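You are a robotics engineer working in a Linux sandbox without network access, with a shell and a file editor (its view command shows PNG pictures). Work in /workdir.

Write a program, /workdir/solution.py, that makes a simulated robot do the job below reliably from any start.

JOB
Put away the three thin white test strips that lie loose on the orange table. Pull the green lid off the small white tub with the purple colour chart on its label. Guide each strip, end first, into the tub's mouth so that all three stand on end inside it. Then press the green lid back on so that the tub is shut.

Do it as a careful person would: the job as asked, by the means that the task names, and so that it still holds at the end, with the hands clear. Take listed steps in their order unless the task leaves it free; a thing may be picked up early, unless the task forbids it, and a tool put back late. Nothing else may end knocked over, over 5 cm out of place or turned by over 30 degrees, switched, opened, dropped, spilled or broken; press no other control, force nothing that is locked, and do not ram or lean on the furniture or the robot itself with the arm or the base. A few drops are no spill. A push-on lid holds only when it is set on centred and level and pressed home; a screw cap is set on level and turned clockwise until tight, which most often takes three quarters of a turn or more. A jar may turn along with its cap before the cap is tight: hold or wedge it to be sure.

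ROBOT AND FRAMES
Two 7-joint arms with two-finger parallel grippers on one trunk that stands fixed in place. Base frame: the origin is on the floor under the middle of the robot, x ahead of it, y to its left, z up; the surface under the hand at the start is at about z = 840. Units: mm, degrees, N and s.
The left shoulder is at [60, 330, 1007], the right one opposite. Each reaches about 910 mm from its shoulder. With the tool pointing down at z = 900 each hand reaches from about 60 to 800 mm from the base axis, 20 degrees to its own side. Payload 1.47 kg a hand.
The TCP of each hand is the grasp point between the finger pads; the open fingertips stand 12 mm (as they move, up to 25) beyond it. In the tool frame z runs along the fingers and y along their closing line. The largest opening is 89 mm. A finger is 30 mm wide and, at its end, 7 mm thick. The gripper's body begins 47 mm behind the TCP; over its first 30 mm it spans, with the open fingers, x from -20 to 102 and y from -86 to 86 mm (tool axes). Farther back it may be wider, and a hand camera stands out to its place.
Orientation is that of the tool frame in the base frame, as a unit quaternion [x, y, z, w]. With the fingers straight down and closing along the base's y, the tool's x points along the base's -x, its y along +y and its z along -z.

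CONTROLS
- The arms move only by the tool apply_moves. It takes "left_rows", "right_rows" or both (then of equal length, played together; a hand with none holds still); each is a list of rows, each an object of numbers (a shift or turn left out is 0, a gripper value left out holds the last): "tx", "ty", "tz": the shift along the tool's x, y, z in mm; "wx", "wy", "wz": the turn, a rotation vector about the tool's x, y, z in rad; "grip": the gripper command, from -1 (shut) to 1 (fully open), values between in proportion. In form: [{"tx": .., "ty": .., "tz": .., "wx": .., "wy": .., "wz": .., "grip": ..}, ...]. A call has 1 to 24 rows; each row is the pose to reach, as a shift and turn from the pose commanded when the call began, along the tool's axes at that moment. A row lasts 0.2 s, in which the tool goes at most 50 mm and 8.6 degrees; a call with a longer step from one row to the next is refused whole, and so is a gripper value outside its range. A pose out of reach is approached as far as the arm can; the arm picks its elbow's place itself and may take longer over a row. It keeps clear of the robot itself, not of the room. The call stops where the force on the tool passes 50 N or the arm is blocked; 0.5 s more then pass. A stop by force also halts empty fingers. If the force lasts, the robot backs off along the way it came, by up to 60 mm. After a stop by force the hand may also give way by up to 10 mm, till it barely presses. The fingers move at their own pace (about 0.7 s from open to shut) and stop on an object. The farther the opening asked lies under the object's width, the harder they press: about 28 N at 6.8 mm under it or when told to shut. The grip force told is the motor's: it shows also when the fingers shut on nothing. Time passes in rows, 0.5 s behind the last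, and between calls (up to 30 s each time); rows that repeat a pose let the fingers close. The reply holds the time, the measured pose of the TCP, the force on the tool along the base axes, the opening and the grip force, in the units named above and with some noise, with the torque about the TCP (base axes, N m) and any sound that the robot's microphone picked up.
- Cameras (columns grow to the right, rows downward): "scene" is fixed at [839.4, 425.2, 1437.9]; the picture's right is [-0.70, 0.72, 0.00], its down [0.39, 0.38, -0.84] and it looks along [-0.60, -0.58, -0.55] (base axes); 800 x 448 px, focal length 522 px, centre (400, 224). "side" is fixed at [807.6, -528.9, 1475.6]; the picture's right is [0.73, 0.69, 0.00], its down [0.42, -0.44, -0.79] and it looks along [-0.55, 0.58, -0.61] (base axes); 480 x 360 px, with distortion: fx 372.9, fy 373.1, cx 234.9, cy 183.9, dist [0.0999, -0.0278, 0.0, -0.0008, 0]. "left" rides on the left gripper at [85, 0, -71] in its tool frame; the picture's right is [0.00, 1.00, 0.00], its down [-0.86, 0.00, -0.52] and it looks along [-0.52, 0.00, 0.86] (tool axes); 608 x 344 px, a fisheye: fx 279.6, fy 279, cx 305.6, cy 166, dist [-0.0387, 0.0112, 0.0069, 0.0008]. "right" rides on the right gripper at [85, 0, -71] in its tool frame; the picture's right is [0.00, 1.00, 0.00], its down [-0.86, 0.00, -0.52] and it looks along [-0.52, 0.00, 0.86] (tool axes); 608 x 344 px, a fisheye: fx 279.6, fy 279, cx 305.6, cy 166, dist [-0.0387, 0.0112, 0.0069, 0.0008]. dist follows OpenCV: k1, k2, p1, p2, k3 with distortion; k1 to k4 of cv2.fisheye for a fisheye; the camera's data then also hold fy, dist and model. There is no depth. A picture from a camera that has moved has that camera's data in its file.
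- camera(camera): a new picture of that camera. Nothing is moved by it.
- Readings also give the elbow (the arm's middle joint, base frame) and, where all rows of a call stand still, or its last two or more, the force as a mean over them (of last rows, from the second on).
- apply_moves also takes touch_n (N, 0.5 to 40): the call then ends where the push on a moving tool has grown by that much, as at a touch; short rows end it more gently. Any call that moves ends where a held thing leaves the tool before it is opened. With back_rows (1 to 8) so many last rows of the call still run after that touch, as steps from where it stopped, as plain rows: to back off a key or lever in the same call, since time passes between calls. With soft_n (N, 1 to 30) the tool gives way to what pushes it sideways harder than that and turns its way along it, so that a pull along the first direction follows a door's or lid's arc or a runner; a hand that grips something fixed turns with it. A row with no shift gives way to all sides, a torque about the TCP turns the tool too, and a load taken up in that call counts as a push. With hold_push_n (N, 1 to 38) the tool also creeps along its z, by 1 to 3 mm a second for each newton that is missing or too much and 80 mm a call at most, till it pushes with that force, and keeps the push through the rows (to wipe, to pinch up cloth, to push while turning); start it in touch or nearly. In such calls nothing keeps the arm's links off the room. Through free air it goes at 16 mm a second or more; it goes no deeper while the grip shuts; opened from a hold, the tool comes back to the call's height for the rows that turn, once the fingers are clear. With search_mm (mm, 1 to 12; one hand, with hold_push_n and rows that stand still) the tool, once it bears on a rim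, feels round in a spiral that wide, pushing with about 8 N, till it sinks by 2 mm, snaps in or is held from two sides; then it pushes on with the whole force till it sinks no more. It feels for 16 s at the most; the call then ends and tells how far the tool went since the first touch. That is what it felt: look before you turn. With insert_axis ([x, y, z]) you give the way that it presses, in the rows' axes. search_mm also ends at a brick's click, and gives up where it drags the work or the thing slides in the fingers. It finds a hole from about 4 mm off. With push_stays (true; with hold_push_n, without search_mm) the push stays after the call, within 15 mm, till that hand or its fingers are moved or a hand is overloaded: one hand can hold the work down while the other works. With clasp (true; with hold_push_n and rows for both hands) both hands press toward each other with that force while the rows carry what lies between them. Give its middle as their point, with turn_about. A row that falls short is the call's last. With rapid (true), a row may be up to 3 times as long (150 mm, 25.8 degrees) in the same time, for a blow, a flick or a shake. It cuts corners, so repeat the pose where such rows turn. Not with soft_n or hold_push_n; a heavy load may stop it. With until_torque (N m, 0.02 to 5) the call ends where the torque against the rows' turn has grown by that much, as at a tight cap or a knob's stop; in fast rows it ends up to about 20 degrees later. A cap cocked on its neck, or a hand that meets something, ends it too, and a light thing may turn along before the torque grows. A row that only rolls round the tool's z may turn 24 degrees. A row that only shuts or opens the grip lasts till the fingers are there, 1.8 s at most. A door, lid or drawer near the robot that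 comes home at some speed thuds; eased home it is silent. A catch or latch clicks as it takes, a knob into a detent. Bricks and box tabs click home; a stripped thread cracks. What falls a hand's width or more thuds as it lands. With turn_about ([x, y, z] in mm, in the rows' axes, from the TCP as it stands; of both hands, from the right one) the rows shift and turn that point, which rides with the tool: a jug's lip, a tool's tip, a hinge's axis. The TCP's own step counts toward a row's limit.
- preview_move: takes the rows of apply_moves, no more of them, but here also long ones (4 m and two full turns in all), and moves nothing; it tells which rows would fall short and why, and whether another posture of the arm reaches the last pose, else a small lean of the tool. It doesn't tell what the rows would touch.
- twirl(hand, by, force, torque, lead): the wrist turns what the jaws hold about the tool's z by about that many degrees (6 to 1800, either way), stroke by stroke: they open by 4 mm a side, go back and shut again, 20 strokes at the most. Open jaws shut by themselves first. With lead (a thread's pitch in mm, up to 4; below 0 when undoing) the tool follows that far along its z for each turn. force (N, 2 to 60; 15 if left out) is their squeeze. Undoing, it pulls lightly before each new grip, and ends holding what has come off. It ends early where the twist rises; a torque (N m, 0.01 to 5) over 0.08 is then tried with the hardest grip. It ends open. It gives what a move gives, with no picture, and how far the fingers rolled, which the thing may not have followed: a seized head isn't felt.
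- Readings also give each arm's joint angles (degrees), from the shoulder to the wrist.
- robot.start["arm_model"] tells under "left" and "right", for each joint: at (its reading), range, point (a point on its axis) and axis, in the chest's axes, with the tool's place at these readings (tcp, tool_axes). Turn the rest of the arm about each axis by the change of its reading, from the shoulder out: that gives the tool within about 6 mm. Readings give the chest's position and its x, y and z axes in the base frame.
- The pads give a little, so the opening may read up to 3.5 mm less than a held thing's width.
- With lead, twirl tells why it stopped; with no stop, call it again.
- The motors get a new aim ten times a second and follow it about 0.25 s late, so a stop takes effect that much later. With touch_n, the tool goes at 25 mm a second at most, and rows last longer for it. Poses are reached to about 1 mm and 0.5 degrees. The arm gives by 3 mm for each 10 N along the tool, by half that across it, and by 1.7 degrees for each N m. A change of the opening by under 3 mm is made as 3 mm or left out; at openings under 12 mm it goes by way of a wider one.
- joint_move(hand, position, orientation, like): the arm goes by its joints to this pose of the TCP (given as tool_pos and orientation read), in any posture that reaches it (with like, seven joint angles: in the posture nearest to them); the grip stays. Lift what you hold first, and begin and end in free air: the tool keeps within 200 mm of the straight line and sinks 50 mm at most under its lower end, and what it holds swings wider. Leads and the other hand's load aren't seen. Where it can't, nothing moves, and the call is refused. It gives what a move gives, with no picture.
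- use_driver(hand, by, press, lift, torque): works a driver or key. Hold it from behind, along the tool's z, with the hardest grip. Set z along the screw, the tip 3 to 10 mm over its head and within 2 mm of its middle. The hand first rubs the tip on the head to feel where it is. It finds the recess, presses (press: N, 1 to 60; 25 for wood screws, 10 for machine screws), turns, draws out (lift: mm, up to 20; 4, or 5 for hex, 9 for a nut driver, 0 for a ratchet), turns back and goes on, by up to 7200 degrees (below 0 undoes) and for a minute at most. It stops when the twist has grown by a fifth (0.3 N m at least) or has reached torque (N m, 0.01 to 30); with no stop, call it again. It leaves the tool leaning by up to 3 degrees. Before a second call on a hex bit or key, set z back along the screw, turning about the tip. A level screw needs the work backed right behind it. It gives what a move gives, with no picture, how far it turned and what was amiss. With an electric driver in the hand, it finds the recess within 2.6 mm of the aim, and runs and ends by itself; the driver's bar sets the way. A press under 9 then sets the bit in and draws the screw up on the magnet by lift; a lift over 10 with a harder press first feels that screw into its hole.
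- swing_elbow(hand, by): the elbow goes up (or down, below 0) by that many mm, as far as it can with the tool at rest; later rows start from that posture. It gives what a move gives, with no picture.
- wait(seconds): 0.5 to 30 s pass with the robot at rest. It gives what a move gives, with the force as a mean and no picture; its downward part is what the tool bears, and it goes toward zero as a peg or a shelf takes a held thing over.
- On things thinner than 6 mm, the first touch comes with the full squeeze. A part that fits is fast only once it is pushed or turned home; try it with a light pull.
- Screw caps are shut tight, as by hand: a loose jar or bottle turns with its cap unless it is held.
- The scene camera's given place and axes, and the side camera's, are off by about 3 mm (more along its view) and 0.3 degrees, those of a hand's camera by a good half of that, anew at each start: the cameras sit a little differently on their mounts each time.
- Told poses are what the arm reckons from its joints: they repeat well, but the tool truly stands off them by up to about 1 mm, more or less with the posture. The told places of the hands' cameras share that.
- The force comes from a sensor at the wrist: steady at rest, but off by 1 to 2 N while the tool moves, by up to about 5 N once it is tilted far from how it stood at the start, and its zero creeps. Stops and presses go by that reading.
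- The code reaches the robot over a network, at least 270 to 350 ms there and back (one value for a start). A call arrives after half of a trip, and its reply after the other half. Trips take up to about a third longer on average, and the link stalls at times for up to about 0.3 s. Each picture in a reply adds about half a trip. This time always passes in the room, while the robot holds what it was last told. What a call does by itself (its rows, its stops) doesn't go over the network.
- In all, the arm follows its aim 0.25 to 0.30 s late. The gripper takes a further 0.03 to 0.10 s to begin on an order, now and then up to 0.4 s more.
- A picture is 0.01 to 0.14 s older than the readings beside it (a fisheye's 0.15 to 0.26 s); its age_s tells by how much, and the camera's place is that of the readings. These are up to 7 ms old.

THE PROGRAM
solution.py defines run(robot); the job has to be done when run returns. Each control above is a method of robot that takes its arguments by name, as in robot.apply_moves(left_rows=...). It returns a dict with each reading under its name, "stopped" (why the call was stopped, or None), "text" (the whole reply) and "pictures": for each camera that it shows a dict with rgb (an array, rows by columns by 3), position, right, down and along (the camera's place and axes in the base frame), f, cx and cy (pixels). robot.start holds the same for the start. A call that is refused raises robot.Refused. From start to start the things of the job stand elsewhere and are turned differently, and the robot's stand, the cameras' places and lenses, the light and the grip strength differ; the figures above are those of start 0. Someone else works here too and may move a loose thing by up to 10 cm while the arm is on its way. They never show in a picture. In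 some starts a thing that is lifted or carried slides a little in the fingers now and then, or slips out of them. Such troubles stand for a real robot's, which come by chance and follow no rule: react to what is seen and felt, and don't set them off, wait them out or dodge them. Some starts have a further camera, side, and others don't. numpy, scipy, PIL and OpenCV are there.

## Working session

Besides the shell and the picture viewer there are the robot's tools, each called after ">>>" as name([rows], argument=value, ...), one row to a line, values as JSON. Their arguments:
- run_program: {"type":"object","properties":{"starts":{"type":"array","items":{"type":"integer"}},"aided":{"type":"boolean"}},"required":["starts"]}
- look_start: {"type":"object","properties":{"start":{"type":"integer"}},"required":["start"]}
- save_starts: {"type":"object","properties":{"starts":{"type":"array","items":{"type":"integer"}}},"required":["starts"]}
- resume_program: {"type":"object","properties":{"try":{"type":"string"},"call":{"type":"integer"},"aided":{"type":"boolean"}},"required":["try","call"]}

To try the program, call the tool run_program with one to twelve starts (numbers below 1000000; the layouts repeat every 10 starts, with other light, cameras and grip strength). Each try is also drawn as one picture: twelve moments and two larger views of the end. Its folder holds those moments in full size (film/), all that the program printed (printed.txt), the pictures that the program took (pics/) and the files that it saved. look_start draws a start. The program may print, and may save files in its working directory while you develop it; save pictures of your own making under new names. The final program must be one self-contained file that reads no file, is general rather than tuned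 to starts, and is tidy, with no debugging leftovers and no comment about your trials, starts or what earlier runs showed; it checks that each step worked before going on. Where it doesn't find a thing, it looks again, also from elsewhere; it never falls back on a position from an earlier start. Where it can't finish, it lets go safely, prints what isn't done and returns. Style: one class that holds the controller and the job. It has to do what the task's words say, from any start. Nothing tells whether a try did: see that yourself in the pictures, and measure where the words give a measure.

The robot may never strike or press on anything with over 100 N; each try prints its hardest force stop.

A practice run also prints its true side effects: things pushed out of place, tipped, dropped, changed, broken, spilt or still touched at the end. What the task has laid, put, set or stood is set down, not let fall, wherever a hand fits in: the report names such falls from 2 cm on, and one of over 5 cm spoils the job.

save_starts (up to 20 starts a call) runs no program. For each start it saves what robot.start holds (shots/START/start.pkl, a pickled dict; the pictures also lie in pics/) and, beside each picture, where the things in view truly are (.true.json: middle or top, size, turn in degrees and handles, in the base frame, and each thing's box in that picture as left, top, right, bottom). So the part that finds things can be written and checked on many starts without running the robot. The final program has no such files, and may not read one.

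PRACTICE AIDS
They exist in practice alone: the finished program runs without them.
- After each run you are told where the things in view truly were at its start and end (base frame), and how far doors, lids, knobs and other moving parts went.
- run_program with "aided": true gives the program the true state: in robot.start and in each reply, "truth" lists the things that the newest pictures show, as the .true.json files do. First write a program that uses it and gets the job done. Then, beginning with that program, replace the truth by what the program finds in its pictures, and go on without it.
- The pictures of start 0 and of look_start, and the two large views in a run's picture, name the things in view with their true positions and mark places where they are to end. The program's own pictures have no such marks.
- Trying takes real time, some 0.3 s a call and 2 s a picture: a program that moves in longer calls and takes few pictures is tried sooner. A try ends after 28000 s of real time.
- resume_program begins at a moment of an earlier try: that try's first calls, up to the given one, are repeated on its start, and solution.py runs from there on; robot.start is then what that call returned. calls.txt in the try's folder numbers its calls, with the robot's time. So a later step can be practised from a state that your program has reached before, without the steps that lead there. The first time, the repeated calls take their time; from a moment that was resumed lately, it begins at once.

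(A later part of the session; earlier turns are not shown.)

```bash
cd /workdir && cat src/40_motion.py src/50_vision.py src/60_find.py
```

```text
    # ---------------------------------------------------------------- motion

    def pose(self, hand, state=None):
        state = state or self.state
        return (np.array(state[hand + "_tool_pos"], float),
                Rotation.from_quat(state[hand + "_orientation"]).as_matrix())

    def joints(self, hand):
        return np.radians(self.state[hand + "_joint angles"])

    def opening(self, hand):
        return self.state[hand + "_opening"]

    def force(self, hand):
        return np.array(self.state[hand + "_ft_force"])

    def play(self, hand, poses, opening=None, **options):
        """Send poses as rows and keep track of the commanded pose; returns any stop."""
        for first in range(0, len(poses), 24):
            part, (origin, axes) = poses[first:first + 24], self.commanded[hand]
            rows = []
            for position, rotation in part:
                values = np.r_[axes.T @ (position - origin),
                               Rotation.from_matrix(axes.T @ rotation).as_rotvec()]
                rows.append(dict(zip(("tx", "ty", "tz", "wx", "wy", "wz"), values.tolist())))
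                if opening is not None:
                    rows[-1]["grip"] = float(2 * opening / FULL_OPENING - 1)
            self.state = self.robot.apply_moves(**{hand + "_rows": rows}, **options)
            self.heard += " " + str(self.state.get("heard", ""))
            self.parked[hand] = False
            extra = {k: v for k, v in self.state.items() if not k.startswith(("left_", "right_", "chest", "text", "truth", "pic", "time", "left joints", "right joints", "stopped in", "stops so", "hardest")) and v and "as much as was asked" not in str(v)}  # DEV
            if extra: self.note("   reply", hand, str(extra)[:330], self.pose(hand)[0], self.state[hand + "_ft_force"])  # DEV
            stop, reached = self.state["stopped"], self.pose(hand)
            fell_short = any("short" in key for key in self.state)
            if stop and "row's line" in stop:
                line = part[-1][0] - origin
                share = (reached[0] - origin) @ line / max(line @ line, 1e-6)
                self.commanded[hand] = self.between((origin, axes), part[-1], [share])[0]
            else:
                self.commanded[hand] = reached if stop or fell_short else part[-1]
            if stop and "left the tool" in stop:
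                self.way_back[hand], self.way_out[hand] = [], []
                raise RuntimeError(f"something slipped from the {hand} hand")
            if stop:
                return stop
            distance, angle = self.apart(reached, part[-1])
            if fell_short and (distance > 3 or angle > 2):
                return "the arm fell short"
        return None

    def follow(self, hand, way, speed=200.0, opening=None, touch=None):
        """Go through poses in straight lines; True if a touch that was asked for ended it."""
        poses = self.subdivide([self.commanded[hand], *way], 0.2 * speed, 7.5)
        stop = self.play(hand, poses[1:], opening, **({"touch_n": touch} if touch else {}))
        if stop and not (touch and "as was asked" in stop):
            raise RuntimeError(f"the {hand} hand did not get there ({stop})")
        return bool(stop)

    def move(self, hand, position, **options):
        return self.follow(hand, [(position, self.commanded[hand][1])], **options)

    def shift(self, hand, offset, **options):
        return self.move(hand, self.commanded[hand][0] + offset, **options)

    def grip(self, hand, opening):
        self.play(hand, [self.commanded[hand]] * 2, opening)
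        return self.opening(hand)

    def rise(self, hand):
        """Leave the table upwards, into free air."""
        position, rotation = self.commanded[hand]
        if position[2] < self.table + TRAVEL_HEIGHT - 10:
            clear = self.over(position, max(130.0, position[2] - self.table)), rotation
            self.follow(hand, [clear, self.entry(hand, clear)])

    def swing(self, hand, pose, joints):
        """Go by the joints through free air; False if the robot finds no way."""
        try:
            self.state = self.robot.joint_move(
                hand=hand, position=pose[0].tolist(), like=np.degrees(joints).tolist(),
                orientation=Rotation.from_matrix(pose[1]).as_quat().tolist())
        except self.robot.Refused:
            self.note("swing refused", hand, pose[0], __import__("sys").exc_info()[1])  # DEV
            return False
        distance, angle = self.apart(self.pose(hand), pose)
        arrived = not self.state["stopped"] and distance < 3 and angle < 2
        if not arrived or np.abs(joints - self.joints(hand)).max() > 0.5: self.note("swing odd", hand, self.state["stopped"], distance, angle, np.degrees(joints), np.degrees(self.joints(hand)))  # DEV
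        self.commanded[hand] = pose if arrived else self.pose(hand)
        self.parked[hand] = False
        return arrived

    def begin(self, plans, purpose):
        """Bring a hand to the first pose of the best plan, shunning those that have failed."""
        def cost(plan):
            return plan["cost"] + sum(np.abs(plan["track"][k] - failed["track"][k]).max() < 0.15
                                      for failed in self.failed for k in (0, -1))

        for plan in sorted(plans, key=cost)[:6]:
            self.rise(plan["hand"])
            if self.swing(plan["hand"], plan["way"][0], plan["track"][0]):
                self.note("begin", purpose, plan["hand"], plan["cost"], {k: round(float(v)) for k, v in plan.items() if k in ("azimuth", "pinch", "bearing", "elevation")}, np.degrees(plan["track"][-1]).round())  # DEV
                self.begun.append(plan)
                return plan
        raise RuntimeError("found no way to " + purpose)

    def park(self, hand):
        """Take a hand, open, up to its own side, from where it overlooks the table."""
        if not self.parked[hand]:
            place = self.arms[hand]["points"][0] + [280, 40 * SIDE[hand], 0]
            home = self.over(place, 370), self.aim(120 * SIDE[hand], 110)
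            self.begin(self.plan(hand, [dict(way=[home, home], cost=0)]), "park")
            if self.opening(hand) < FULL_OPENING - 2:
                self.grip(hand, FULL_OPENING)
            self.parked[hand] = True

    def view_plans(self, hand, target, distance, sights):
        """Plans that point a hand's camera at a target; a sight is (bearing, elevation, cost)."""
        options = []
        for bearing, elevation, cost in sights:
            e = np.radians(elevation)
            camera = target + distance * (np.cos(e) * self.heading(bearing) + np.sin(e) * UP)
            for rotation in (self.aim(bearing + 180, elevation - CAMERA_TILT + 6),
                             self.aim(bearing, 186 - elevation - CAMERA_TILT)):
                pose = camera - rotation @ CAMERA_PLACE, rotation
                options.append(dict(way=[self.entry(hand, pose), pose], bearing=bearing,
                                    elevation=elevation,  # DEV
                                    cost=cost + self.crowding([pose], FULL_OPENING)))
        return self.plan(hand, options)

    def view(self, plans):
        """Take a picture by the best of these viewing plans."""
        plan = self.begin(plans, "get a view")
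        self.follow(plan["hand"], plan["way"][1:], opening=FULL_OPENING)
        return self.look(plan["hand"])

    # -------------------------------------------------------------- pictures

    def prepare(self, hand, picture, state=None):
        """Correct a picture's camera place and add its colour maps."""
        position, rotation = self.pose(hand, state)
        rgb = picture["rgb"].astype(np.float32)
        r, g, b = cv2.split(rgb)
        orange = (r > 1.45 * g) & (r > 1.6 * b) & (r > 60) & (g - b < 0.4 * (r - b))
        wood = np.median(rgb[orange], axis=0) if orange.any() else np.array([2.0, 1.0, 1.0])
        grey_share = (wood[1] + wood[2]) / (2 * wood[0])
        pale = ((g + b) / 2 - grey_share * r) / ((1 - grey_share) * wood[0])
        return dict(
            picture,
            position=position + rotation @ self.mount[hand],
            orange=orange.astype(np.float32),
            pale=pale.astype(np.float32),
            green=np.clip((g - np.maximum(r, b)) / (g + 25) / 0.18, 0, 1),
            bright=(rgb.max(axis=2) / wood[0]).astype(np.float32))

    def look(self, hand):
        reply = self.robot.camera(camera=hand)
        self.dump(hand, reply)  # DEV
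        return self.prepare(hand, reply["pictures"][hand])

    @staticmethod
    def project(picture, points):
        """Pixels of base-frame points in a hand camera's fisheye picture."""
        offset = points - picture["position"]
        x, y, z = (offset @ picture[axis] for axis in ("right", "down", "along"))
        radius = np.hypot(x, y) + 1e-9
        angle = np.arctan2(radius, z)
        scale = angle * np.polyval([*picture["dist"][::-1], 1], angle ** 2) / radius
        return np.stack([picture["cx"] + picture["f"] * x * scale,
                         picture["cy"] + picture["fy"] * y * scale], axis=-1) - 0.5

    @staticmethod
    def pixel_values(image, pixels):
        return ndimage.map_coordinates(image, [pixels[..., 1], pixels[..., 0]], order=1)

    def sample(self, picture, layer, points):
        return self.pixel_values(picture[layer], self.project(picture, points))

    def best_shift(self, score, spans, steps):
        """Coarse-to-fine search of the shift that scores highest."""
        best, spans = np.zeros(len(spans)), np.array(spans, float)
        for step in steps:
            shifts = best + self.lattice(spans, step)
            scores = score(shifts, step)
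            best, spans = shifts[np.argmax(scores)], np.minimum(spans, 2 * step)
        return best, float(scores.max())

    def calibrate(self, hand, pictures):
        """Find a hand camera's true place from the outline of its open fingers.

        The last picture is the present one. The others show the same fingers
        against other ground, so that nothing dark is left behind them.
        """
        edges = [((15, 50.9, 4), (15, 50.9, 8), (0, 1, 0)),
                 ((14.3, 46.5, 12.1), (14.3, 49.5, 12.1), (1, 0, 1)),
                 ((-10, 45.7, 12.9), (10, 45.7, 12.9), (0, -1, 0)),
                 ((-15, 44.4, -18), (-15, 44.4, 6), (0, -1, 0))]
        position, rotation = self.pose(hand)
        picture = pictures[-1]
        light = np.minimum(np.max([p["bright"] for p in pictures], axis=0), 0.9)
        points, normals = [], []
        for (first, last, out), side in itertools.product(edges, (1, -1)):
            to_base = rotation * [1, side, 1]
            edge = position + np.linspace(first, last, 7) @ to_base.T
            a, b, c = self.project(picture, np.array([edge[0], edge[-1], edge[0] + to_base @ out]))
            normal = np.array([a[1] - b[1], b[0] - a[0]]) / np.linalg.norm(b - a)
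            points += list(edge)
            normals += [normal * np.sign(normal @ (c - a))] * len(edge)
        points, normals = np.array(points), np.array(normals)

        def contrast(shifts, step):
            pixels = self.project(picture, points + (shifts @ rotation.T)[:, None])
            reach = normals * max(1.0, 2 * step)
            return (self.pixel_values(light, pixels + reach)
                    - self.pixel_values(light, pixels - reach)).mean(axis=1)

        shift, quality = self.best_shift(contrast, (7, 7, 7), (1, 0.3, 0.1))
        if quality > 0.15:
            self.mount[hand] = self.mount[hand] - shift
        self.note("camera", hand, self.mount[hand], quality)  # DEV

    # --------------------------------------------------------------- finding

    def chart_table(self, pictures):
        """Update the maps of the distance to the table's edge and to other things."""
        for picture in pictures:
            points = self.cells + self.table * UP
            self.bare |= ((self.sample(picture, "orange", points) > 0.5)
                          & (self.sample(picture, "pale", points) < 0.2))
        free = ndimage.binary_closing(self.bare, iterations=3)
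        broad = cv2.morphologyEx(free.astype(np.uint8), cv2.MORPH_OPEN, np.ones((31, 31), np.uint8))
        if not broad.any():
            raise RuntimeError("the table is not in sight")
        top = cv2.fillConvexPoly(0 * broad, cv2.convexHull(cv2.findNonZero(broad)), 1) > 0
        columns = np.flatnonzero(broad.any(axis=0))[::4]
        slope, offset = siegelslopes(broad[:, columns].argmax(axis=0), columns)
        row, column = np.indices(top.shape)
        top &= row >= offset + slope * column      # its legs show in front of the near edge
        self.edge = self.over(self.cells[0, 0] + [offset * MAP_CELL, 0, 0], 0)
        self.outward = 180 - np.degrees(np.arctan(slope))
        if self.tub is not None:
            free |= self.gap(self.cells, self.tub) < 36
        self.to_edge = ndimage.distance_transform_edt(top) * MAP_CELL
        clutter = ndimage.binary_opening((self.to_edge > 10) & ~free, iterations=2)
        front = np.where(clutter.any(axis=0), clutter.argmax(axis=0), len(clutter))
        self.raw_clutter = clutter  # DEV
        # Glass hardly shows, so the gaps in a row of other things count as taken too.
        taken = row >= ndimage.grey_opening(front, int(640 / MAP_CELL))
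        self.to_clutter = MAP_CELL * (ndimage.distance_transform_edt(~taken)
                                      - ndimage.distance_transform_edt(taken))

    def find_edge(self, picture, near):
        """The table's near edge by a point; the camera must be over the table."""
        out, along = self.heading(self.outward), self.heading(self.outward + 90)
        steps = np.arange(-25, 25, 0.25)
        points = near + steps[:, None] * out + np.arange(-45, 46, 3)[:, None, None] * along
        wood = np.median(self.sample(picture, "orange", points), axis=0)
        if not wood[:20].mean() > 0.5 > wood[-20:].mean():
            raise RuntimeError("the table's edge is out of sight")
        return near + steps[np.argmax(np.cumsum(wood - 0.5))] * out

    def fit_cylinder(self, pictures, thing, top, spans, steps):
        """Match the outline of the upright tub or lid: the middle of its top, and the contrast."""
        radius, height = (LID_RADIUS, LID_HEIGHT) if thing == "lid" else (TUB_RADIUS, TUB_HEIGHT)
        drop = np.r_[np.zeros(24), np.tile(np.linspace(0, height, int(height / 7)), 2),
                     np.full(12, height)]
        far, near = np.linspace(-1, 1, 24), np.linspace(-1, 1, 12)
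        sides = np.repeat([-1, 1], int(height / 7))

        def step_up(picture, inner, outer):
            if thing == "lid":
                return self.sample(picture, "green", inner) - self.sample(picture, "green", outer)
            change = np.abs(self.sample(picture, "pale", inner) - self.sample(picture, "pale", outer))
            return (1 - self.sample(picture, "orange", inner)) * np.minimum(1, change / 0.4)

        def contrast(shifts, step):
            total, reach = 0.0, max(1.3, step)
            for picture in pictures:
                centres = (top + shifts)[:, None]
                distance = np.maximum(self.gap(centres, picture["position"]), radius)
                limb = 90 + np.degrees(np.arcsin(radius / distance))
                turn = np.hstack([far * limb, sides * limb, 180 + near * (180 - limb)])
                out = self.heading(self.azimuth(centres - picture["position"]) + turn)
                edge = centres + radius * out - drop[:, None] * UP
                total = total + step_up(picture, edge - reach * out, edge + reach * out).mean(axis=1)
            return total / len(pictures)

        shift, _ = self.best_shift(contrast, spans, steps)
        return top + shift, float(contrast(shift[None], 3.5)[0])

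    def find_lid(self, pictures, height, near=None):
        """The middle of the green lid's top, if it shows at that height over the table."""
        middle, spans = (MAP_MIDDLE, MAP_SPANS) if near is None else (near[:2], (160, 160))
        points = self.plane_grid(middle, spans, MAP_CELL, self.table + height)
        radius = self.gap(self.plane_grid((0, 0), (36, 36), MAP_CELL), (0, 0))
        disc, ring = radius < LID_RADIUS - 2, (radius > LID_RADIUS + 5) & (radius < 36)
        found = []
        for picture in pictures:
            match = cv2.filter2D(self.sample(picture, "green", points), -1,
                                 disc / disc.sum() - ring / ring.sum())
            match[self.map_value(self.to_edge, points) == 0] = 0
            if match.max() > 0.55:
                top = points.reshape(-1, 3)[np.argmax(match)]
                found.append(self.fit_cylinder([picture], "lid", top, (8, 8, 0), (2, 0.5, 0.15)))
        place, quality = max(found, key=lambda f: f[1], default=(None, 0))
        self.note("   lid?", height, place, quality)  # DEV
        return place if quality > 0.6 else None

    def find_mouth(self, pictures, spans):
        """The middle of the open tub's mouth, sought ever farther round where it was."""
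        found, top = [], self.over(self.tub, TUB_HEIGHT)
        for span in spans:
            steps = (2, 0.5, 0.15) if span < 50 else (4, 1, 0.25)
            found += [self.fit_cylinder([picture], "tub", top, (span, span, 0), steps)
                      for picture in pictures]
            place, quality = max(found, key=lambda f: f[1])
            if quality > 0.8:
                break
        self.note("   mouth?", span, place, quality)  # DEV
        return place if quality > 0.52 else None

    def find_tub(self, pictures):
        """The tub's place, or None, and whether the lid is on it."""
        place = self.find_lid(pictures, SHUT_HEIGHT, self.tub)
        if place is not None:
            body = np.array([self.over(place, height) for height in range(10, 70, 4)])
            if max(self.sample(picture, "orange", body).mean() for picture in pictures) < 0.3:
                return place, True
        return (None if self.tub is None else self.find_mouth(pictures, (12, 150))), False

    def trace_strip(self, picture, centre, azimuth):
        """Measure a pale line on the table; None unless it is straight and of a strip's size.

        One of its ends may be hidden, or out over the table's edge.
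        """
        along, across = np.arange(-70, 70, 0.5), np.arange(-12, 12.1, 0.25)
        core, body = np.abs(across) < 6, np.abs(along) < 31
        for _ in range(3):
            u, v = self.heading(azimuth), self.heading(azimuth + 90)
            points = centre + along[:, None, None] * u + across[:, None] * v
            pale = ndimage.gaussian_filter(self.sample(picture, "pale", points), (2, 1))
            sides = [np.percentile(pale[:, s * across > 4], 35, axis=1) for s in (1, -1)]
            patch = pale[:, core] - np.maximum(*sides)[:, None]
            profile = patch.max(axis=1)
            level = np.percentile(profile[body], 60)
            if level < 0.08:
                return None
            gain = np.cumsum(np.minimum(profile / level, 1) - 0.5)
            last = np.argmax(gain - np.minimum.accumulate(gain))
            first = np.argmin(gain[:last + 1])
            if last - first < 40 or first < 16 or last > len(along) - 16:
                return None
            weight = np.maximum(patch[first:last] - 0.4 * level, 0) + 1e-9
            line, trust = weight @ across[core] / weight.sum(axis=1), weight.sum(axis=1)
            slope, offset = np.polyfit(along[first:last], line, 1, w=np.sqrt(trust))
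            wood = self.sample(picture, "orange", points) * (pale < 0.1 + 0.3 * level)
            free = np.array([wood[beyond, core].mean() > 0.5
                             for beyond in (slice(first - 16, first - 6), slice(last + 6, last + 16))])
            middles = along[[first, last]] + [STRIP_LENGTH / 2, -STRIP_LENGTH / 2]
            middle = middles[free | ~free.any()].mean()
            centre = centre + middle * u + (offset + slope * middle) * v
            azimuth += np.degrees(np.arctan(slope))
        length = along[last] - along[first]
        bend = np.sqrt(np.average((line - offset - slope * along[first:last]) ** 2, weights=trust))
        section = patch[first:last].mean(axis=0)
        width = 0.25 * np.sum(section > section.max() / 2)
        beside = wood[first:last, np.abs(across) > 8].mean()
        light = self.sample(picture, "bright", points[first:last, np.abs(across) < 0.6]).mean()
        shortest = 40 if free.sum() == 1 and level > 0.45 else 64
        if not (shortest < length < 91 and bend < 0.9 and width < 10.5
                and beside > 0.5 and light > 0.55 and level > 0.2):
            if getattr(self, "verbose", 0): self.note("   no strip", centre, azimuth, level, length, width, beside, light, bend, free)  # DEV
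            return None
        return dict(centre=centre, azimuth=azimuth, width=width, level=level, length=length, bend=bend, free=int(free.sum()))  # DEV
        return dict(centre=centre, azimuth=azimuth, width=width, level=level)

    def find_strips(self, pictures, near=None):
        """The strips that lie on the table, clearest first."""
        middle, spans, cell = ((MAP_MIDDLE, MAP_SPANS, 1.5) if near is None
                               else (near[:2], (150, 150), 0.6))
        points = self.plane_grid(middle, spans, cell, self.table + STRIP_WIDTH / 2)
        size, half = int(15 / cell) | 1, int(11 / cell)
        on_table = ((self.map_value(self.to_edge, points) > 4)
                    & (self.map_value(self.to_clutter, points) > -10))
        found = []
        for picture in pictures:
            pale = cv2.GaussianBlur(self.sample(picture, "pale", points), (0, 0), 1.2 / cell)
            ridge = cv2.morphologyEx(pale, cv2.MORPH_TOPHAT, np.ones((size, size), np.uint8))
            best, direction = np.zeros_like(ridge), np.zeros_like(ridge)
            for azimuth in range(0, 180, 4):
                u = self.heading(azimuth)[:2]
                kernel = np.zeros((2 * half + 1, 2 * half + 1), np.float32)
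                taps = np.rint(half + np.arange(-half, half + 1)[:, None] * u).astype(int)
                kernel[taps[:, 0], taps[:, 1]] = 1
                third = cv2.filter2D(ridge, -1, kernel / kernel.sum())
                jump = np.rint(24 / cell * u).astype(int)
                ahead, behind = (np.minimum(third, np.roll(third, j, (0, 1))) for j in (jump, -jump))
                line = np.minimum(ahead, behind) + 0.25 * np.abs(ahead - behind)
                direction[line > best] = azimuth
                best = np.maximum(best, line)
            best *= on_table & (cv2.blur(self.sample(picture, "orange", points),
                                         (2 * half, 2 * half)) > 0.4)
            for _ in range(12):
                peak = np.unravel_index(np.argmax(best), best.shape)
                if best[peak] < 0.08:
                    break
                found.append(self.trace_strip(picture, points[peak], float(direction[peak])))
                cv2.circle(best, (int(peak[1]), int(peak[0])), int(20 / cell), 0, -1)
        strips = []
        for strip in sorted(filter(None, found), key=lambda s: -s["level"]):
            if all(self.gap(strip["centre"], known["centre"]) > 14 for known in strips):
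                strips.append(strip)
        for s in strips: self.note("   strip", s["centre"], *[s[k] for k in ("azimuth", "level", "length", "width", "bend", "free")])  # DEV
        return strips

    def find_held_strip(self, picture, hand):
        """The free end of the strip in a hand, in its tool frame; None if it doesn't show."""
        position, rotation = self.pose(hand)

        def ridge(slant, root, lengths):
            a = np.radians(slant)
            out = np.stack([-np.cos(a), 0 * a, -np.sin(a)], axis=-1)
            side = np.stack([-np.sin(a), 0 * a, np.cos(a)], axis=-1)
            points = ([-FINGER_HALF, 0, FINGER_TIP - 2.5] + np.multiply.outer(root, UP)
                      + lengths[:, None] * out)
            values = [self.sample(picture, "pale", position + (points + s * side) @ rotation.T)
                      for s in (-5, -1.3, 1.3, 5)]
            return points, np.minimum(values[1] - values[0], values[2] - values[3])

        (slant, root), level = self.best_shift(
            lambda s, _: ridge(s[:, :1], s[:, 1:], np.arange(18, 52, 1.5))[1].mean(axis=1),
            (30, 8), (1.5, 0.4))
        lengths = np.arange(18, 90, 0.5)
        points, profile = ridge(np.array(slant), np.array(root), lengths)
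        end = np.argmax(np.cumsum(np.clip(profile, 0, level) - 0.4 * level))
        self.note("   held?", slant, root, level, lengths[end], points[end])  # DEV
        return points[end] if level > 0.25 and 50 < lengths[end] < STRIP_LENGTH + 3 else None
```

```bash
cd /workdir && cat src/70_job.py src/90_run.py
```

```text
    # ------------------------------------------------------------- surveying

    def get_ready(self):
        """Calibrate the parked hands' cameras and begin the map of the table."""
        start, pictures = self.robot.start, []
        for hand in HANDS:
            pictures += [self.prepare(hand, start["pictures"][hand], start), self.look(hand)]
            self.calibrate(hand, pictures[-2:])
        self.chart_table(pictures)

    def further_views(self):
        """Pictures from other places: round the tub, then all along the table."""
        if self.tub is not None:
            targets = [(hand, self.over(self.tub, 0), 330) for hand in HANDS]
        else:
            targets = []
        for x, y in itertools.product((450, 650), (-130, 130, -380, 380)):
            targets.append(("left" if y > 0 else "right", self.over((x, y), 0), 380))
        for hand, target, distance in targets:
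            home = self.azimuth(self.arms[hand]["points"][0] - target)
            plans = self.view_plans(hand, target, distance,
                                    [(home + turn, 65, abs(turn) / 40) for turn in (-40, 0, 40)])
            if plans:
                self.park(OTHER[hand])
                yield self.view(plans)

    def doubts(self, strip):
        return sum(self.gap(strip["centre"], place) < 14 for place in self.dismissed)

    def survey(self):
        """Find the tub, the lid and the loose strips, from more places if any is missing."""
        pictures, strips = [self.look(hand) for hand in HANDS], []
        new, further = pictures[:], self.further_views()
        while new:
            self.chart_table(new)
            tub, self.covered = self.find_tub(pictures)
            self.tub = self.tub if tub is None else tub
            self.lid = None if self.covered else self.find_lid(pictures, LID_HEIGHT)
            self.chart_table([])
            strips += [strip for strip in self.find_strips(new)
                       if self.doubts(strip) < (3 if self.inside < STRIP_COUNT else 1)
                       and all(self.gap(strip["centre"], s["centre"]) > 14 for s in strips)]
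            self.strips = sorted(strips, key=self.doubts)
            if (tub is not None and (self.covered or self.lid is not None)
                    and len(strips) + self.inside >= STRIP_COUNT):
                break
            new = list(itertools.islice(further, 1))
            pictures += new
        self.note("survey", self.tub, self.covered, self.lid, len(strips), self.inside)  # DEV
        self.stand_back()
        if tub is None:
            raise RuntimeError("the tub is not in sight")

    def check_tub(self, picture):
        """Update the tub's place from a close picture; it must still be about where it was."""
        place = (self.find_lid([picture], SHUT_HEIGHT, self.tub) if self.covered
                 else self.find_mouth([picture], [20]))
        if place is None:
            raise RuntimeError("the tub is not where it was")
        moved, self.tub = self.gap(place, self.tub), place
        if moved > 15:
            raise RuntimeError("the tub has moved")

    # ------------------------------------------------------- the tub and lid

    def hold_way(self, hand, azimuth):
        """From free air down beside the tub, then forward until the fingers flank it."""
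        rotation, ahead = self.aim(azimuth, 10), self.heading(azimuth)
        grasp = self.over(self.tub, 54) - 13 * ahead
        ready = grasp - 70 * ahead + 10 * UP, rotation
        return [self.entry(hand, ready), ready, (grasp, rotation)]

    def down_way(self, hand, place, azimuth, heights):
        """From free air straight down over a place, fingers first."""
        way = [(self.over(place, height), self.aim(azimuth)) for height in heights]
        return [self.entry(hand, way[0])] + way

    def plan_lid_work(self, lid_options):
        """Plans for one hand to hold the tub, each with its partner's plan for the lid."""
        pairs = []
        for holder in HANDS:
            options = []
            for azimuth in range(-180, 180, 15):
                way = self.hold_way(holder, azimuth)
                options.append(dict(way=way, azimuth=azimuth, cost=self.crowding(way[:2], WIDE)
                                    + self.crowding(way[1:], WIDE, but="tub")))
            holds = {hold["azimuth"]: hold for hold in self.plan(holder, options)}
            options = [dict(option, azimuth=azimuth) for azimuth in holds
                       for option in lid_options(OTHER[holder], azimuth)]
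            for partner in self.plan(OTHER[holder], options):
                hold = holds[partner["azimuth"]]
                room = self.arm_gap(hold, partner, meet=self.tub)
                if room > 5:
                    cost = hold["cost"] + partner["cost"] + 3 * max(0, 1 - room / 50)
                    pairs.append(dict(hold, partner=partner, cost=cost))
        return sorted(pairs, key=lambda pair: pair["cost"])

    def hold_tub(self, plans):
        """Grip the tub from the side, looking afresh before each stretch; returns the plan."""
        plan = self.begin(plans, "hold the tub")
        hand = plan["hand"]
        for stage in (1, 2):
            self.check_tub(self.look(hand))
            way = self.hold_way(hand, plan["azimuth"])
            self.way_out[hand] = way[stage - 1::-1]
            self.follow(hand, [way[stage]], speed=240 / stage ** 2, opening=WIDE)
        self.check_tub(self.look(hand))
        self.follow(hand, self.hold_way(hand, plan["azimuth"])[2:], speed=30)
        if abs(self.grip(hand, 0) - 2 * TUB_RADIUS) > 5:
            raise RuntimeError("the tub is not in the fingers")
        position, rotation = self.commanded[hand]
        self.way_back[hand] = [(position - 25 * UP, rotation)]
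        self.note("holding", self.tub, self.opening(hand), self.force(hand))  # DEV
        return plan

    def plan_lid_place(self, hold):
        """A way for the lid from over the tub to a bare spot beside it."""
        hand, rotation = OTHER[hold["hand"]], self.aim(hold["azimuth"])
        options = []
        for turn, distance in itertools.product(range(-80, 81, 20), (100, 140, 180)):
            spot = self.tub + distance * self.heading(hold["azimuth"] + turn)
            way = [(self.over(place, height), rotation)
                   for place, height in ((self.tub, LID_CARRY), (spot, LID_CARRY), (spot, 38))]
            edge = self.map_value(self.to_edge, spot)
            room = min([self.gap(spot, place) - radius for place, radius, _ in self.obstacles()]
                       + [self.map_value(self.to_clutter, spot) - 20, edge])
            if room > LID_RADIUS + 8:
                options.append(dict(way=way, cost=distance / 150 + 5 * max(0, 1 - room / 100)
                                    + self.crowding(way[1:], WIDE)))
        for plan in self.plan(hand, options, from_here=True):
            if self.arm_gap(hold, plan, meet=self.tub) > 5:
                return plan["way"]
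        raise RuntimeError("found no place for the lid")

    def grip_lid(self, hand, place, height):
        if self.move(hand, self.over(place, height), speed=25, touch=6):
            raise RuntimeError("the fingers met something beside the lid")
        if abs(self.grip(hand, 0) - 2 * LID_RADIUS) > 4:
            raise RuntimeError("the lid is not in the fingers")
        self.note("lid gripped", self.opening(hand), self.force(hand))  # DEV

    def open_tub(self):
        """Hold the tub, pull the lid straight off and lay it on the table."""
        hold = self.hold_tub(self.plan_lid_work(lambda hand, azimuth: [
            dict(way=self.down_way(hand, self.tub, azimuth, (LID_CARRY, SHUT_HEIGHT)), cost=0)]))
        hand = self.begin([hold["partner"]], "reach the lid")["hand"]
        self.move(hand, self.over(self.tub, LID_CARRY), opening=WIDE - 6)
        way = self.plan_lid_place(hold)
        self.check_tub(self.look(hand))
        self.grip_lid(hand, self.tub, SHUT_HEIGHT + LID_GRIP)
        self.shut, self.heard = False, ""
        self.move(hand, self.over(self.tub, LID_CARRY), speed=7.5)
        self.note("pulled", self.opening(hand), self.force(hand), self.force(hold["hand"]))  # DEV
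        self.look(hold["hand"])  # DEV
        if "pop" not in self.heard and abs(self.force(hand)[2]) > 5:
            self.move(hand, self.over(self.tub, SHUT_HEIGHT + LID_GRIP), speed=7.5)
            raise RuntimeError("the lid did not come off")
        self.way_back[hand] = way[1:] + [(self.over(way[2][0], 15), way[2][1])]
        self.let_go(hand)

    def shut_tub(self):
        """Hold the tub, set the lid on it and press it home."""
        if self.lid is None:
            raise RuntimeError("the lid is not in sight")

        def options(hand, azimuth):
            for turn in (0, -45, 45, -90, 90):
                way = self.down_way(hand, self.lid, azimuth + turn, (70, 24, LID_CARRY))
                yield dict(way=way + self.down_way(hand, self.tub, azimuth, (LID_CARRY, 100))[1:],
                           cost=abs(turn) / 90 + self.crowding(way[:3], WIDE, but="lid"))

        hold = self.hold_tub(self.plan_lid_work(options))
        plan = self.begin([hold["partner"]], "reach the lid")
        hand = plan["hand"]
        self.check_lid(hand)
        self.move(hand, self.over(self.lid, 45), opening=WIDE - 6)
        self.check_lid(hand)
        self.grip_lid(hand, self.lid, LID_HEIGHT + LID_GRIP + 1)
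        lifted = self.over(self.lid, LID_CARRY), self.commanded[hand][1]
        hover = self.over(self.tub, LID_CARRY), self.aim(hold["azimuth"])
        self.way_back[hand] = [(self.over(self.lid, h), lifted[1]) for h in (LID_CARRY, 38, 15)]
        self.follow(hand, [lifted, hover], speed=150)
        self.way_back[hand].insert(0, hover)
        self.heard = ""
        self.seat_lid(hand)
        self.way_back[hand] = []
        self.grip(hand, WIDE - 6)
        self.press_lid(hand)

    def check_lid(self, hand):
        """Update the lying lid's place from a close picture."""
        place = self.find_lid([self.look(hand)], LID_HEIGHT, self.lid)
        if place is None or self.gap(place, self.lid) > 15:
            raise RuntimeError("the lid has moved")
        self.lid = place

    def seat_lid(self, hand):
        """Lower the held lid over the tub's mouth, feeling for it if it lands on the rim."""
        position = self.pose(hand)[0]
        top, quality = self.fit_cylinder([self.look(h) for h in HANDS], "lid",
                                         position - LID_GRIP * UP, (12, 12, 12), (2, 0.5, 0.15))
        self.note("lid held", top - position, quality)  # DEV
        if quality < 0.5:
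            raise RuntimeError("the lid does not lie level in the fingers")
        on_rim = self.over(self.tub, TUB_HEIGHT + LID_HEIGHT) + position - top
        self.move(hand, on_rim + 4 * UP, speed=25, touch=3)
        self.move(hand, on_rim - 14 * UP, speed=4, touch=3)
        self.note("lowered", self.pose(hand)[0] - on_rim, self.force(hand))  # DEV
        if self.pose(hand)[0][2] > on_rim[2] - 5:
            self.play(hand, [self.commanded[hand]] * 4, hold_push_n=8, search_mm=6)
            self.note("searched", self.pose(hand)[0] - on_rim, self.force(hand))  # DEV
        if self.pose(hand)[0][2] > on_rim[2] - 5:
            self.shift(hand, 30 * UP, speed=30)
            self.commanded[hand] = self.pose(hand)
            raise RuntimeError("the lid did not go over the rim")

    def press_lid(self, hand):
        """Press on the lid's middle with the fingertips until it snaps home."""
        self.move(hand, self.over(self.tub, SHUT_HEIGHT + FINGER_TIP + 9), speed=60)
        self.grip(hand, 14)
        home = self.over(self.tub, SHUT_HEIGHT + FINGER_TIP)
        for force in (25, 38):
            self.move(hand, home - 16 * UP, speed=5.3, touch=force)
            self.note("pressed", force, self.pose(hand)[0] - home, self.force(hand), self.heard)  # DEV
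            self.move(hand, home + 5 * UP, speed=40)
            if "snap" in self.heard:
                break
        touched = self.move(hand, home - 5 * UP, speed=2.5, touch=3)
        self.note("lid height", self.pose(hand)[0] - home, self.force(hand))  # DEV
        self.shut = "snap" in self.heard and touched and self.pose(hand)[0][2] < home[2] + 3
        self.move(hand, self.over(self.tub, LID_CARRY))
        self.look(OTHER[hand])  # DEV
        if not self.shut:
            raise RuntimeError("the lid did not go home")


    # --------------------------------------------------------------- the job

    def let_go(self, hand):
        """Take a hand's load along its way back, set it on the table, open and draw clear."""
        way, self.way_back[hand] = self.way_back[hand], []
        self.follow(hand, way[:-1], speed=150)
        self.follow(hand, way[-1:], speed=5, touch=3)
        if way: self.note("set down", hand, self.pose(hand)[0])  # DEV
        if self.state[hand + "_finger_force"] > 5:
            self.grip(hand, min(self.opening(hand) + 22, FULL_OPENING))
        way, self.way_out[hand] = self.way_out[hand], []
        self.follow(hand, way, speed=120)

    def stand_back(self):
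        """Let go of everything, the tub last, and park the hands."""
        first, last = sorted(HANDS, key=lambda h: (bool(self.way_out[h]), bool(self.way_back[h])))
        try:
            self.let_go(first)
            self.park(first)
        except self.troubles as trouble:
            print(f"Moving the {last} hand first: {trouble}.")
        for hand in (last, first):
            self.let_go(hand)
            self.park(hand)

    def advance(self):
        """Survey the table and do what comes next; False if nothing is left to do."""
        self.stand_back()
        if self.edge is None:
            self.get_ready()
        self.survey()
        self.begun = []
        strip = self.inspect(self.strips[0]) if self.strips else None
        if self.covered and self.shut and strip is None:
            return False
        self.begun = []
        if self.covered:
            self.open_tub()
        elif strip:
            del self.strips[0]      # the others stay, as things to keep clear of
            self.fetch_strip(strip)
        else:
            self.shut_tub()
        return True

    def run(self):
        """Work step by step; after a setback, take stock of the table and carry on."""
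        for _ in range(MOST_STEPS):
            try:
                if not self.advance():
                    break
            except self.troubles as trouble:
                self.failed += self.begun
                self.note("SETBACK", trouble)  # DEV
                print(f"Setback: {trouble}.")
        try:
            self.stand_back()
        except self.troubles as trouble:
            print(f"Not done: the hands are not clear, as {trouble}.")
        self.report()

    def report(self):
        missing = max(STRIP_COUNT - self.inside, len(self.strips))
        if missing:
            print(f"Not done: {missing} of the strips may not be in the tub.")
        if not (self.shut and self.covered):
            print("Not done: the lid is not pressed home.")
        elif not missing:
            print("Done: the strips stand in the tub and it is shut.")


def run(robot):
    StripJob(robot).run()
```

```bash
cd /workdir && cat src/80_strips.py; grep -v "lid?\|mouth?" runs/025_start18/log.txt | cut -c1-180 | sed -n 100,150p
```

```text
    # ------------------------------------------------------------ the strips

    def hidden(self, strip, sight):
        """The share of a strip that the tub hides from a camera in the given direction."""
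        points = strip["centre"] + np.linspace(-40, 40, 9)[:, None] * self.heading(strip["azimuth"])
        rays = np.linspace(points, points + sight * TUB_HEIGHT / sight[2], 12)
        return (self.gap(rays, self.tub) < TUB_RADIUS + 6).any(axis=0).mean()

    def inspect(self, guess):
        """Take a close, steep look at a strip; its breadth then tells how it lies."""
        sights = []
        for turn in (-120, -90, -60, 60, 90, 120):
            bearing = guess["azimuth"] + turn
            hidden = self.hidden(guess, -self.aim(bearing + 180, 73)[:, 2])
            sights.append((bearing, 73, abs(abs(turn) - 90) / 60 + 20 * hidden))
        picture = self.view([plan for hand in HANDS
                             for plan in self.view_plans(hand, guess["centre"], 240, sights)])
        self.dismissed.append(guess["centre"])
        strip = self.check_strip(picture, guess, 25)
        self.dismissed.pop()
        self.stand_back()
        return strip

    def check_strip(self, picture, strip, within):
        """A strip as a close picture shows it; it must still be about where it was."""
        guesses = self.find_strips([picture], strip["centre"])
        for seen in sorted(guesses, key=lambda guess: self.gap(guess["centre"], strip["centre"])):
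            flat = seen["width"] * seen["level"] > 3.4
            if flat:
                seen = self.trace_strip(picture, self.over(seen["centre"], 0), seen["azimuth"]) or seen
            turn = (seen["azimuth"] - strip["azimuth"] + 90) % 180 - 90
            if max(self.gap(seen["centre"], strip["centre"]), abs(turn)) < within:
                return dict(centre=seen["centre"], azimuth=strip["azimuth"] + turn, flat=flat)
        raise RuntimeError("no strip lies where one was seen")

    def pinch_way(self, hand, strip, side):
        """Down to an upright strip's end, slantwise, as it hardly shows from straight above."""
        azimuth = strip["azimuth"]
        place = strip["centre"] + (STRIP_LENGTH / 2 + FINGER_HALF - BITE) * self.heading(azimuth)
        way = [(self.over(place + aside * self.heading(azimuth + side), height), self.aim(azimuth))
               for aside, height in ((14, FINGER_TIP + 8), (0, FINGER_TIP + 4), (0, 170))]
        return [self.entry(hand, way[0])] + way

    def face_way(self, hand, strip):
        """To an overhanging strip's end with a finger above and one below, then in and up."""
        side = 90 * np.sign(np.sin(np.radians(strip["azimuth"] - self.outward)))
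        x, z = self.heading(strip["azimuth"]), self.aim(strip["azimuth"] + side, 24)[:, 2]
        rotation = np.column_stack([x, np.cross(z, x), z])
        place = self.over(strip["centre"] - STRIP_LENGTH / 2 * x, 2.5) - rotation @ STRIP_TIP
        inward = -self.heading(self.outward)
        way = [(place + shift, rotation)
               for shift in (-30 * z, 0, 30 * inward + 40 * UP, 90 * inward + 165 * UP)]
        return [self.entry(hand, way[0])] + way

    def insert_way(self, azimuth, tip):
        """Poses that bring a held strip's tip over the mouth, and then all of it inside."""
        rotation, ahead = self.aim(azimuth, 18), self.heading(azimuth)
        corner = rotation @ [-FINGER_HALF, 0, FINGER_TIP]
        return [(self.over(self.tub, TUB_HEIGHT + 18) - rotation @ tip, rotation),
                (self.over(self.tub, TUB_HEIGHT - 5.5) + 9 * ahead - corner, rotation)]

    def plan_watching(self):
        """Plans for each hand to look at the tub's mouth from the side."""
        sights = []
        for bearing, elevation in itertools.product(range(-180, 180, 20), (35, 45, 55)):
            behind = self.tub - 140 / np.tan(np.radians(elevation - 8)) * self.heading(bearing)
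            bare = min(self.map_value(self.to_edge, behind), self.map_value(self.to_clutter, behind))
            sights.append((bearing, elevation, abs(elevation - 45) / 15 + np.clip(1 - bare / 30, 0, 1)))
        views = {hand: self.view_plans(hand, self.over(self.tub, 90), 260, sights) for hand in HANDS}
        for view in views["left"] + views["right"]:
            view["swing"] = dict(view, track=np.vstack(
                [np.linspace(self.joints(view["hand"]), view["track"][0], 8), view["track"]]))
        return views

    def plan_stowing(self, strip, views):
        """Plans for either hand to take a strip into the tub, with views for the other hand."""
        inserts = {azimuth: self.insert_way(azimuth, STRIP_TIP) for azimuth in range(-180, 180, 30)}
        costs = {azimuth: self.crowding(way, 8, but="tub") for azimuth, way in inserts.items()}
        plans = []
        for hand in HANDS:
            if strip["flat"]:
                picks = [dict(way=self.face_way(hand, strip))]
            else:
                ends = strip, dict(strip, azimuth=strip["azimuth"] + 180)
                picks = [dict(way=self.pinch_way(hand, end, side), strip=end, side=side)
                         for end in ends for side in (90, -90)]
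            options = []
            for pick in picks:
                cost = self.crowding(pick["way"], 46)
                options += [dict(pick, way=pick["way"] + insert, azimuth=azimuth,
                                 cost=cost + costs[azimuth]) for azimuth, insert in inserts.items()
                            if self.apart(pick["way"][-1], insert[0])[1] < 150]
            for plan in self.plan(hand, options):
                stay, watch = dict(plan, track=plan["track"][-4:]), []
                for view in views[OTHER[hand]]:
                    turn = abs((view["bearing"] - plan["azimuth"] + 180) % 360 - 180)
                    room = self.arm_gap(stay, view["swing"]) if 25 < turn < 135 else 0
                    if room > 20:
                        watch.append(dict(view, cost=view["cost"] + abs(turn - 85) / 40 + 50 / room))
                if watch:
                    cost = plan["cost"] + min(view["cost"] for view in watch) + 2 / len(watch)
                    plans.append(dict(plan, watch=watch, cost=cost))
        return sorted(plans, key=lambda plan: plan["cost"])

    def touch_table(self, hand):
        if not self.shift(hand, -11 * UP, speed=2.5, touch=2.5):
            raise RuntimeError("the fingers did not reach the table")
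        self.note("table at", self.pose(hand)[0])  # DEV

    def take_upright_strip(self, plans):
        """Come down astride a strip's end, feel for the table, and stow the strip."""
        plan = self.begin(plans, "take a strip")
        hand = plan["hand"]
        self.follow(hand, plan["way"][1:2], 120, opening=46)
        strip = self.check_strip(self.look(hand), plan["strip"], 10)
        if strip["flat"]:
            raise RuntimeError("the strip has fallen flat")
        self.follow(hand, self.pinch_way(hand, strip, plan["side"])[2:3], 60)
        self.grip(hand, 16)
        self.touch_table(hand)
        self.shift(hand, 0.6 * UP)
        self.stow_strip(plan)

    def take_overhanging_strip(self, plans, strip):
        """Come down in front of the table, bring the fingers round a strip's end, and stow it."""
        plan = self.begin(plans, "take a strip")
        hand = plan["hand"]
        way = self.face_way(hand, strip)
        self.follow(hand, way[1:2], 120, opening=24)
        self.way_out[hand] = way[1::-1]
        if self.follow(hand, way[2:3], 15, touch=4):
            raise RuntimeError("the fingers met the table's edge")
        self.look(hand)  # DEV
        self.stow_strip(dict(plan, way=way + plan["way"][-2:]))

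    def stow_strip(self, plan):
        """Grip a strip, lower it into the tub under the other hand's camera and let go."""
        hand = plan["hand"]
        if self.grip(hand, 0) < 0.15:
            raise RuntimeError("the fingers shut on nothing")
        position, rotation = self.commanded[hand]
        carry = plan["way"][3:-1]
        self.way_back[hand] = carry[-2::-1] + [(position + h * UP, rotation) for h in (6, 0.5)]
        self.follow(hand, carry, speed=150)
        self.way_back[hand].insert(0, carry[-1])

        before = self.view(plan["watch"])
        self.check_tub(before)
        tip = self.find_held_strip(before, hand)
        hover, inside = self.insert_way(plan["azimuth"], STRIP_TIP if tip is None else tip)
        self.follow(hand, [hover], speed=60)
        if self.opening(hand) < 0.15:
            self.way_back[hand], self.way_out[hand] = [], []
            raise RuntimeError("the strip is gone from the fingers")
        if self.follow(hand, [inside], speed=25, touch=3):
            raise RuntimeError("the strip did not go into the tub")
        foot = self.plane_grid(self.tub[:2], (28, 28), 2, self.table)
        change = (self.sample(self.look(OTHER[hand]), "orange", foot)
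                  - self.sample(before, "orange", foot))
        self.note("   foot", np.abs(change).mean(), self.opening(hand))  # DEV
        if np.abs(change).mean() > 0.2:
            raise RuntimeError("the tub has moved")
        self.way_back[hand], self.way_out[hand] = [], []
        self.grip(hand, 4.5)
        self.inside += 1
        self.shift(hand, 85 * UP, speed=80)

    # ------------------------------------------------- strips that lie flat

    def press_pose(self, strip, press):
        """The pose in which the fingertips bear on a strip."""
        rotation = self.aim(strip["azimuth"] + press["turn"])
        spot = self.over(strip["centre"] + press["along"] * self.heading(strip["azimuth"]), 0)
        return spot - rotation @ [press["aside"], 0, FINGER_TIP], rotation

    def plan_slides(self, slides):
        """Plans for either hand to slide a strip, each from a dict with strip, goal and press."""
        plans = []
        for hand in HANDS:
            options = []
            for slide in slides:
                strip, press = slide["strip"], slide["press"]
                first, last = self.press_pose(strip, press), self.press_pose(slide["goal"], press)
                if self.map_value(self.to_edge, first[0]) < 15:
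                    continue
                above = [(position + SLIDE_LOOK * UP, rotation) for position, rotation in (first, last)]
                way = [self.entry(hand, first), above[0], first, last, above[1]]
                load = [(strip["centre"] + s * self.heading(strip["azimuth"]) - first[0]) @ first[1]
                        for s in (-40, -25, 25, 40)]
                under_way = self.between(first, last, (0.15, 1))
                crowding = max(self.crowding(way, press["opening"]),
                               self.crowding(under_way, press["opening"], load=load))
                distance, turn = self.apart(first, last)
                options.append(dict(slide, way=way,
                                    cost=slide["cost"] + distance / 100 + turn / 90 + crowding))
            plans += self.plan(hand, options)
        return sorted(plans, key=lambda plan: plan["cost"])

    def plan_slide_to_edge(self, strip, views):
        """Plans that leave a strip's end over the table's edge, with plans to stow it from there."""
        along, slides = self.heading(self.outward + 90), []
        nearest = self.edge + along * ((strip["centre"] - self.edge) @ along)
        for offset, slant, end in itertools.product(range(-300, 301, 50), (-45, 45), (0, 180)):
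            edge, azimuth = nearest + offset * along, self.outward + slant
            goal = dict(centre=edge + (OVERHANG - STRIP_LENGTH / 2) * self.heading(azimuth),
                        azimuth=azimuth, flat=True, edge=edge)
            if self.map_value(self.to_edge, edge - 50 * self.heading(self.outward)) > 40:
                slides.append(dict(strip=dict(strip, azimuth=strip["azimuth"] + end), goal=goal,
                                   press=dict(along=-8, aside=0, turn=2 * slant, opening=24), cost=0))
        plans = []
        for plan in self.plan_slides(slides)[:24]:
            stowing = self.plan_stowing(plan["goal"], views)
            if stowing:
                plans.append(dict(plan, stowing=stowing, cost=plan["cost"] + stowing[0]["cost"]))
        return plans

    def plan_slide_clear(self, strip):
        """Plans that slide a strip out of a tight place, on to more open table."""
        goals = []
        for bearing in range(0, 360, 30):
            centre = strip["centre"] + 80 * self.heading(bearing)
            room = min([self.gap(centre, place) for place, _, _ in self.obstacles()]
                       + [self.map_value(self.to_clutter, centre)])
            if min(room, self.map_value(self.to_edge, centre)) > 40:
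                goals.append((dict(strip, centre=centre), 400 / room))
        return self.plan_slides([
            dict(strip=strip, goal=goal, cost=cost + abs(along) / 25 - aside / 10,
                 press=dict(along=along, aside=aside, turn=turn, opening=0))
            for goal, cost in sorted(goals, key=lambda goal: goal[1])[:5]
            for along in (-28, 0, 28) for aside in (0, -10) for turn in range(0, 360, 45)])

    def slide_strip(self, plans):
        """Slide a strip in short legs, looking after each; at the table's edge, take it."""
        plan = self.begin(plans, "slide a strip")
        hand, strip, goal, press = (plan[key] for key in ("hand", "strip", "goal", "press"))
        self.note("   slide", strip, goal, press)  # DEV
        for leg in range(9):
            position, rotation = self.press_pose(strip, press)
            self.follow(hand, [(position + SLIDE_LOOK * UP, rotation)], 100, press["opening"])
            picture = self.look(hand)
            strip = self.check_strip(picture, strip, 40 if leg else 10)
            rest = self.over(goal["centre"], 0) - self.over(strip["centre"], 0)
            turn = (goal["azimuth"] - strip["azimuth"] + 180) % 360 - 180
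            distance = np.linalg.norm(rest)
            if "edge" not in goal:
                if distance < 35:
                    return
            elif distance > 185:
                rest, turn = rest * 130 / distance, turn * 130 / distance
            elif distance > 70 or abs(turn) > 20:
                rest *= max(0, 1 - 40 / distance)
            else:
                rest += self.find_edge(picture, goal["edge"]) - goal["edge"]
                self.note("   edge", self.find_edge(picture, goal["edge"]), goal["edge"], rest, turn)  # DEV
                if abs(rest @ self.heading(self.outward)) < 2.2 and abs(turn) < 6:
                    self.stand_back()
                    return self.take_overhanging_strip(plan["stowing"], strip)
            position, rotation = self.press_pose(strip, press)
            self.follow(hand, [(position + h * UP, rotation) for h in (SLIDE_LOOK - 10, 5)], 80)
            self.touch_table(hand)
            strip = dict(strip, centre=strip["centre"] + rest, azimuth=strip["azimuth"] + turn)
            self.drag(hand, self.press_pose(strip, press))
        raise RuntimeError("the strip did not follow the fingers")

    def drag(self, hand, pose):
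        """Move over the table to a pose with a light, even push."""
        position, rotation = first = self.commanded[hand]
        poses = self.subdivide([first, (np.r_[pose[0][:2], position[2]], pose[1])], 4.5, 5)
        stop = self.play(hand, [first] * 4 + poses, hold_push_n=6.5, touch_n=15)
        self.note("dragged", self.pose(hand)[0], self.force(hand), stop)  # DEV
        self.shift(hand, 25 * UP, speed=40)
        self.commanded[hand] = self.pose(hand)
        if stop:
            raise RuntimeError("the fingers caught on the table")

    def fetch_strip(self, strip):
        """Stow a strip, first sliding it to where it can be gripped if need be."""
        views = self.plan_watching()
        plans = [] if strip["flat"] else self.plan_stowing(strip, views)
        if plans:
            return self.take_upright_strip(plans)
        plans = self.plan_slide_to_edge(strip, views) or self.plan_slide_clear(strip)
        if not plans:
            self.dismissed.append(strip["centre"])
        return self.slide_strip(plans)
250    strip [533.48 -16.36 842.5 ] 80.74 0.57 75.0 3.25 0.03 2
255 begin park left 0.0 {} [-27. -35.   0. 110.  20. 102.  98.]
259 begin take a strip right 3.1 {'azimuth': 30} [  56.   54.   -9.   62. -105.   17.  120.]
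262   pic 28 right ['strip', [477, -73, 840], 100]
262    strip [486.93 -64.98 842.5 ] 76.29 1.11 73.0 5.25 0.07 2
262 SETBACK no strip lies where one was seen
268 begin park right 0.0 {} [-27. -35.   0. 110.  20. 103.  98.]
270   pic 29 left
270   pic 30 right
270    strip [477.71 -72.12 842.5 ] 75.9 0.97 75.0 6.75 0.18 2
270    strip [382.84  98.3  842.5 ] 62.64 0.3 73.5 9.25 0.9 1
278 begin get a view left 1.0 {'bearing': 218, 'elevation': 65} [   5.    7.    0.   92.   -0.   81. -136.]
279   pic 31 left
279 survey [613.65 314.65 928.  ] False [536.5  489.35 853.  ] 2 2
287 begin park left 0.0 {} [-27. -35.   0. 110.  20. 102.  98.]
289 begin get a view left 0.08 {'bearing': -14, 'elevation': 73} [46. 14. -0. 97. -5. 62. 33.]
290   pic 32 left
290    strip [478.09 -71.38 842.5 ] 76.08 1.22 74.0 5.25 0.04 2
296 begin park left 0.0 {} [-27. -35.   0. 110.  20. 102.  98.]
304 begin slide a strip left 8.83 {} [50. 22.  9. 92. -4. 66. 14.]
304    slide {'centre': array([477.36, -71.2 , 840.  ]), 'azimuth': np.float64(256.0821080693307), 'flat': np.True_} {'centre': array([ 366.3 , -161.33,  840.  ]), 'azimuth': np.fl
306   pic 33 left
306    strip [478.33 -71.59 842.5 ] 76.05 1.27 74.0 5.25 0.03 2
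313 table at [479.3 -64.  865.3]
320 dragged [ 406.8 -130.3  865.1] [2.2 2.4 6.9] None
323   pic 34 left ['strip', [406, -130, 840], 99]
323    strip [ 406.63 -130.74  842.5 ] 48.77 1.24 73.5 5.25 0.06 1
323 SETBACK the table's edge is out of sight
329 begin park left 0.0 {} [-27. -35.   0. 110.  20. 102.  98.]
331   pic 35 left
331   pic 36 right
331    strip [ 407.27 -128.93  842.5 ] 48.6 1.04 75.0 6.25 0.12 2
331    strip [382.34  97.81 842.5 ] 61.92 0.31 71.5 9.5 0.84 1
340 begin get a view left 1.0 {'bearing': 218, 'elevation': 65} [   5.    7.    0.   92.   -0.   81. -136.]
341   pic 37 left
341 survey [613.65 314.65 928.  ] False [536.5 489.  853. ] 2 2
348 begin park left 0.0 {} [-27. -35.   0. 110.  20. 102.  98.]
352 begin get a view left 0.08 {'bearing': -41, 'elevation': 73} [54. 13. -0. 99. -2. 60. 13.]
354   pic 38 left
354    strip [ 406.65 -129.15  842.5 ] 48.76 1.14 74.5 5.75 0.05 1
359 begin park left 0.0 {} [-27. -35.   0. 110.  20. 102.  98.]
369 begin slide a strip right 7.77 {} [ 29. -21.  -1. 142.  -0.  59.  74.]
369    slide {'centre': array([ 406.41, -128.27,  840.  ]), 'azimuth': np.float64(228.76071000215202), 'flat': np.True_} {'centre': array([ 366.28, -168.61,  840.  ]), 'azimuth': n
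372   pic 39 right
372    strip [ 406.07 -131.27  842.5 ] 48.61 1.18 73.5 5.25 0.05 1
372 SETBACK the table's edge is out of sight
377 begin park right 0.0 {} [-27. -35.   0. 110.  20. 103.  98.]
379   pic 40 left
379   pic 41 right
379    strip [ 407.42 -128.76  842.5 ] 48.73 1.0 76.0 6.5 0.15 2
379    strip [382.42  98.33 842.5 ] 62.63 0.3 71.5 9.0 0.83 1
```

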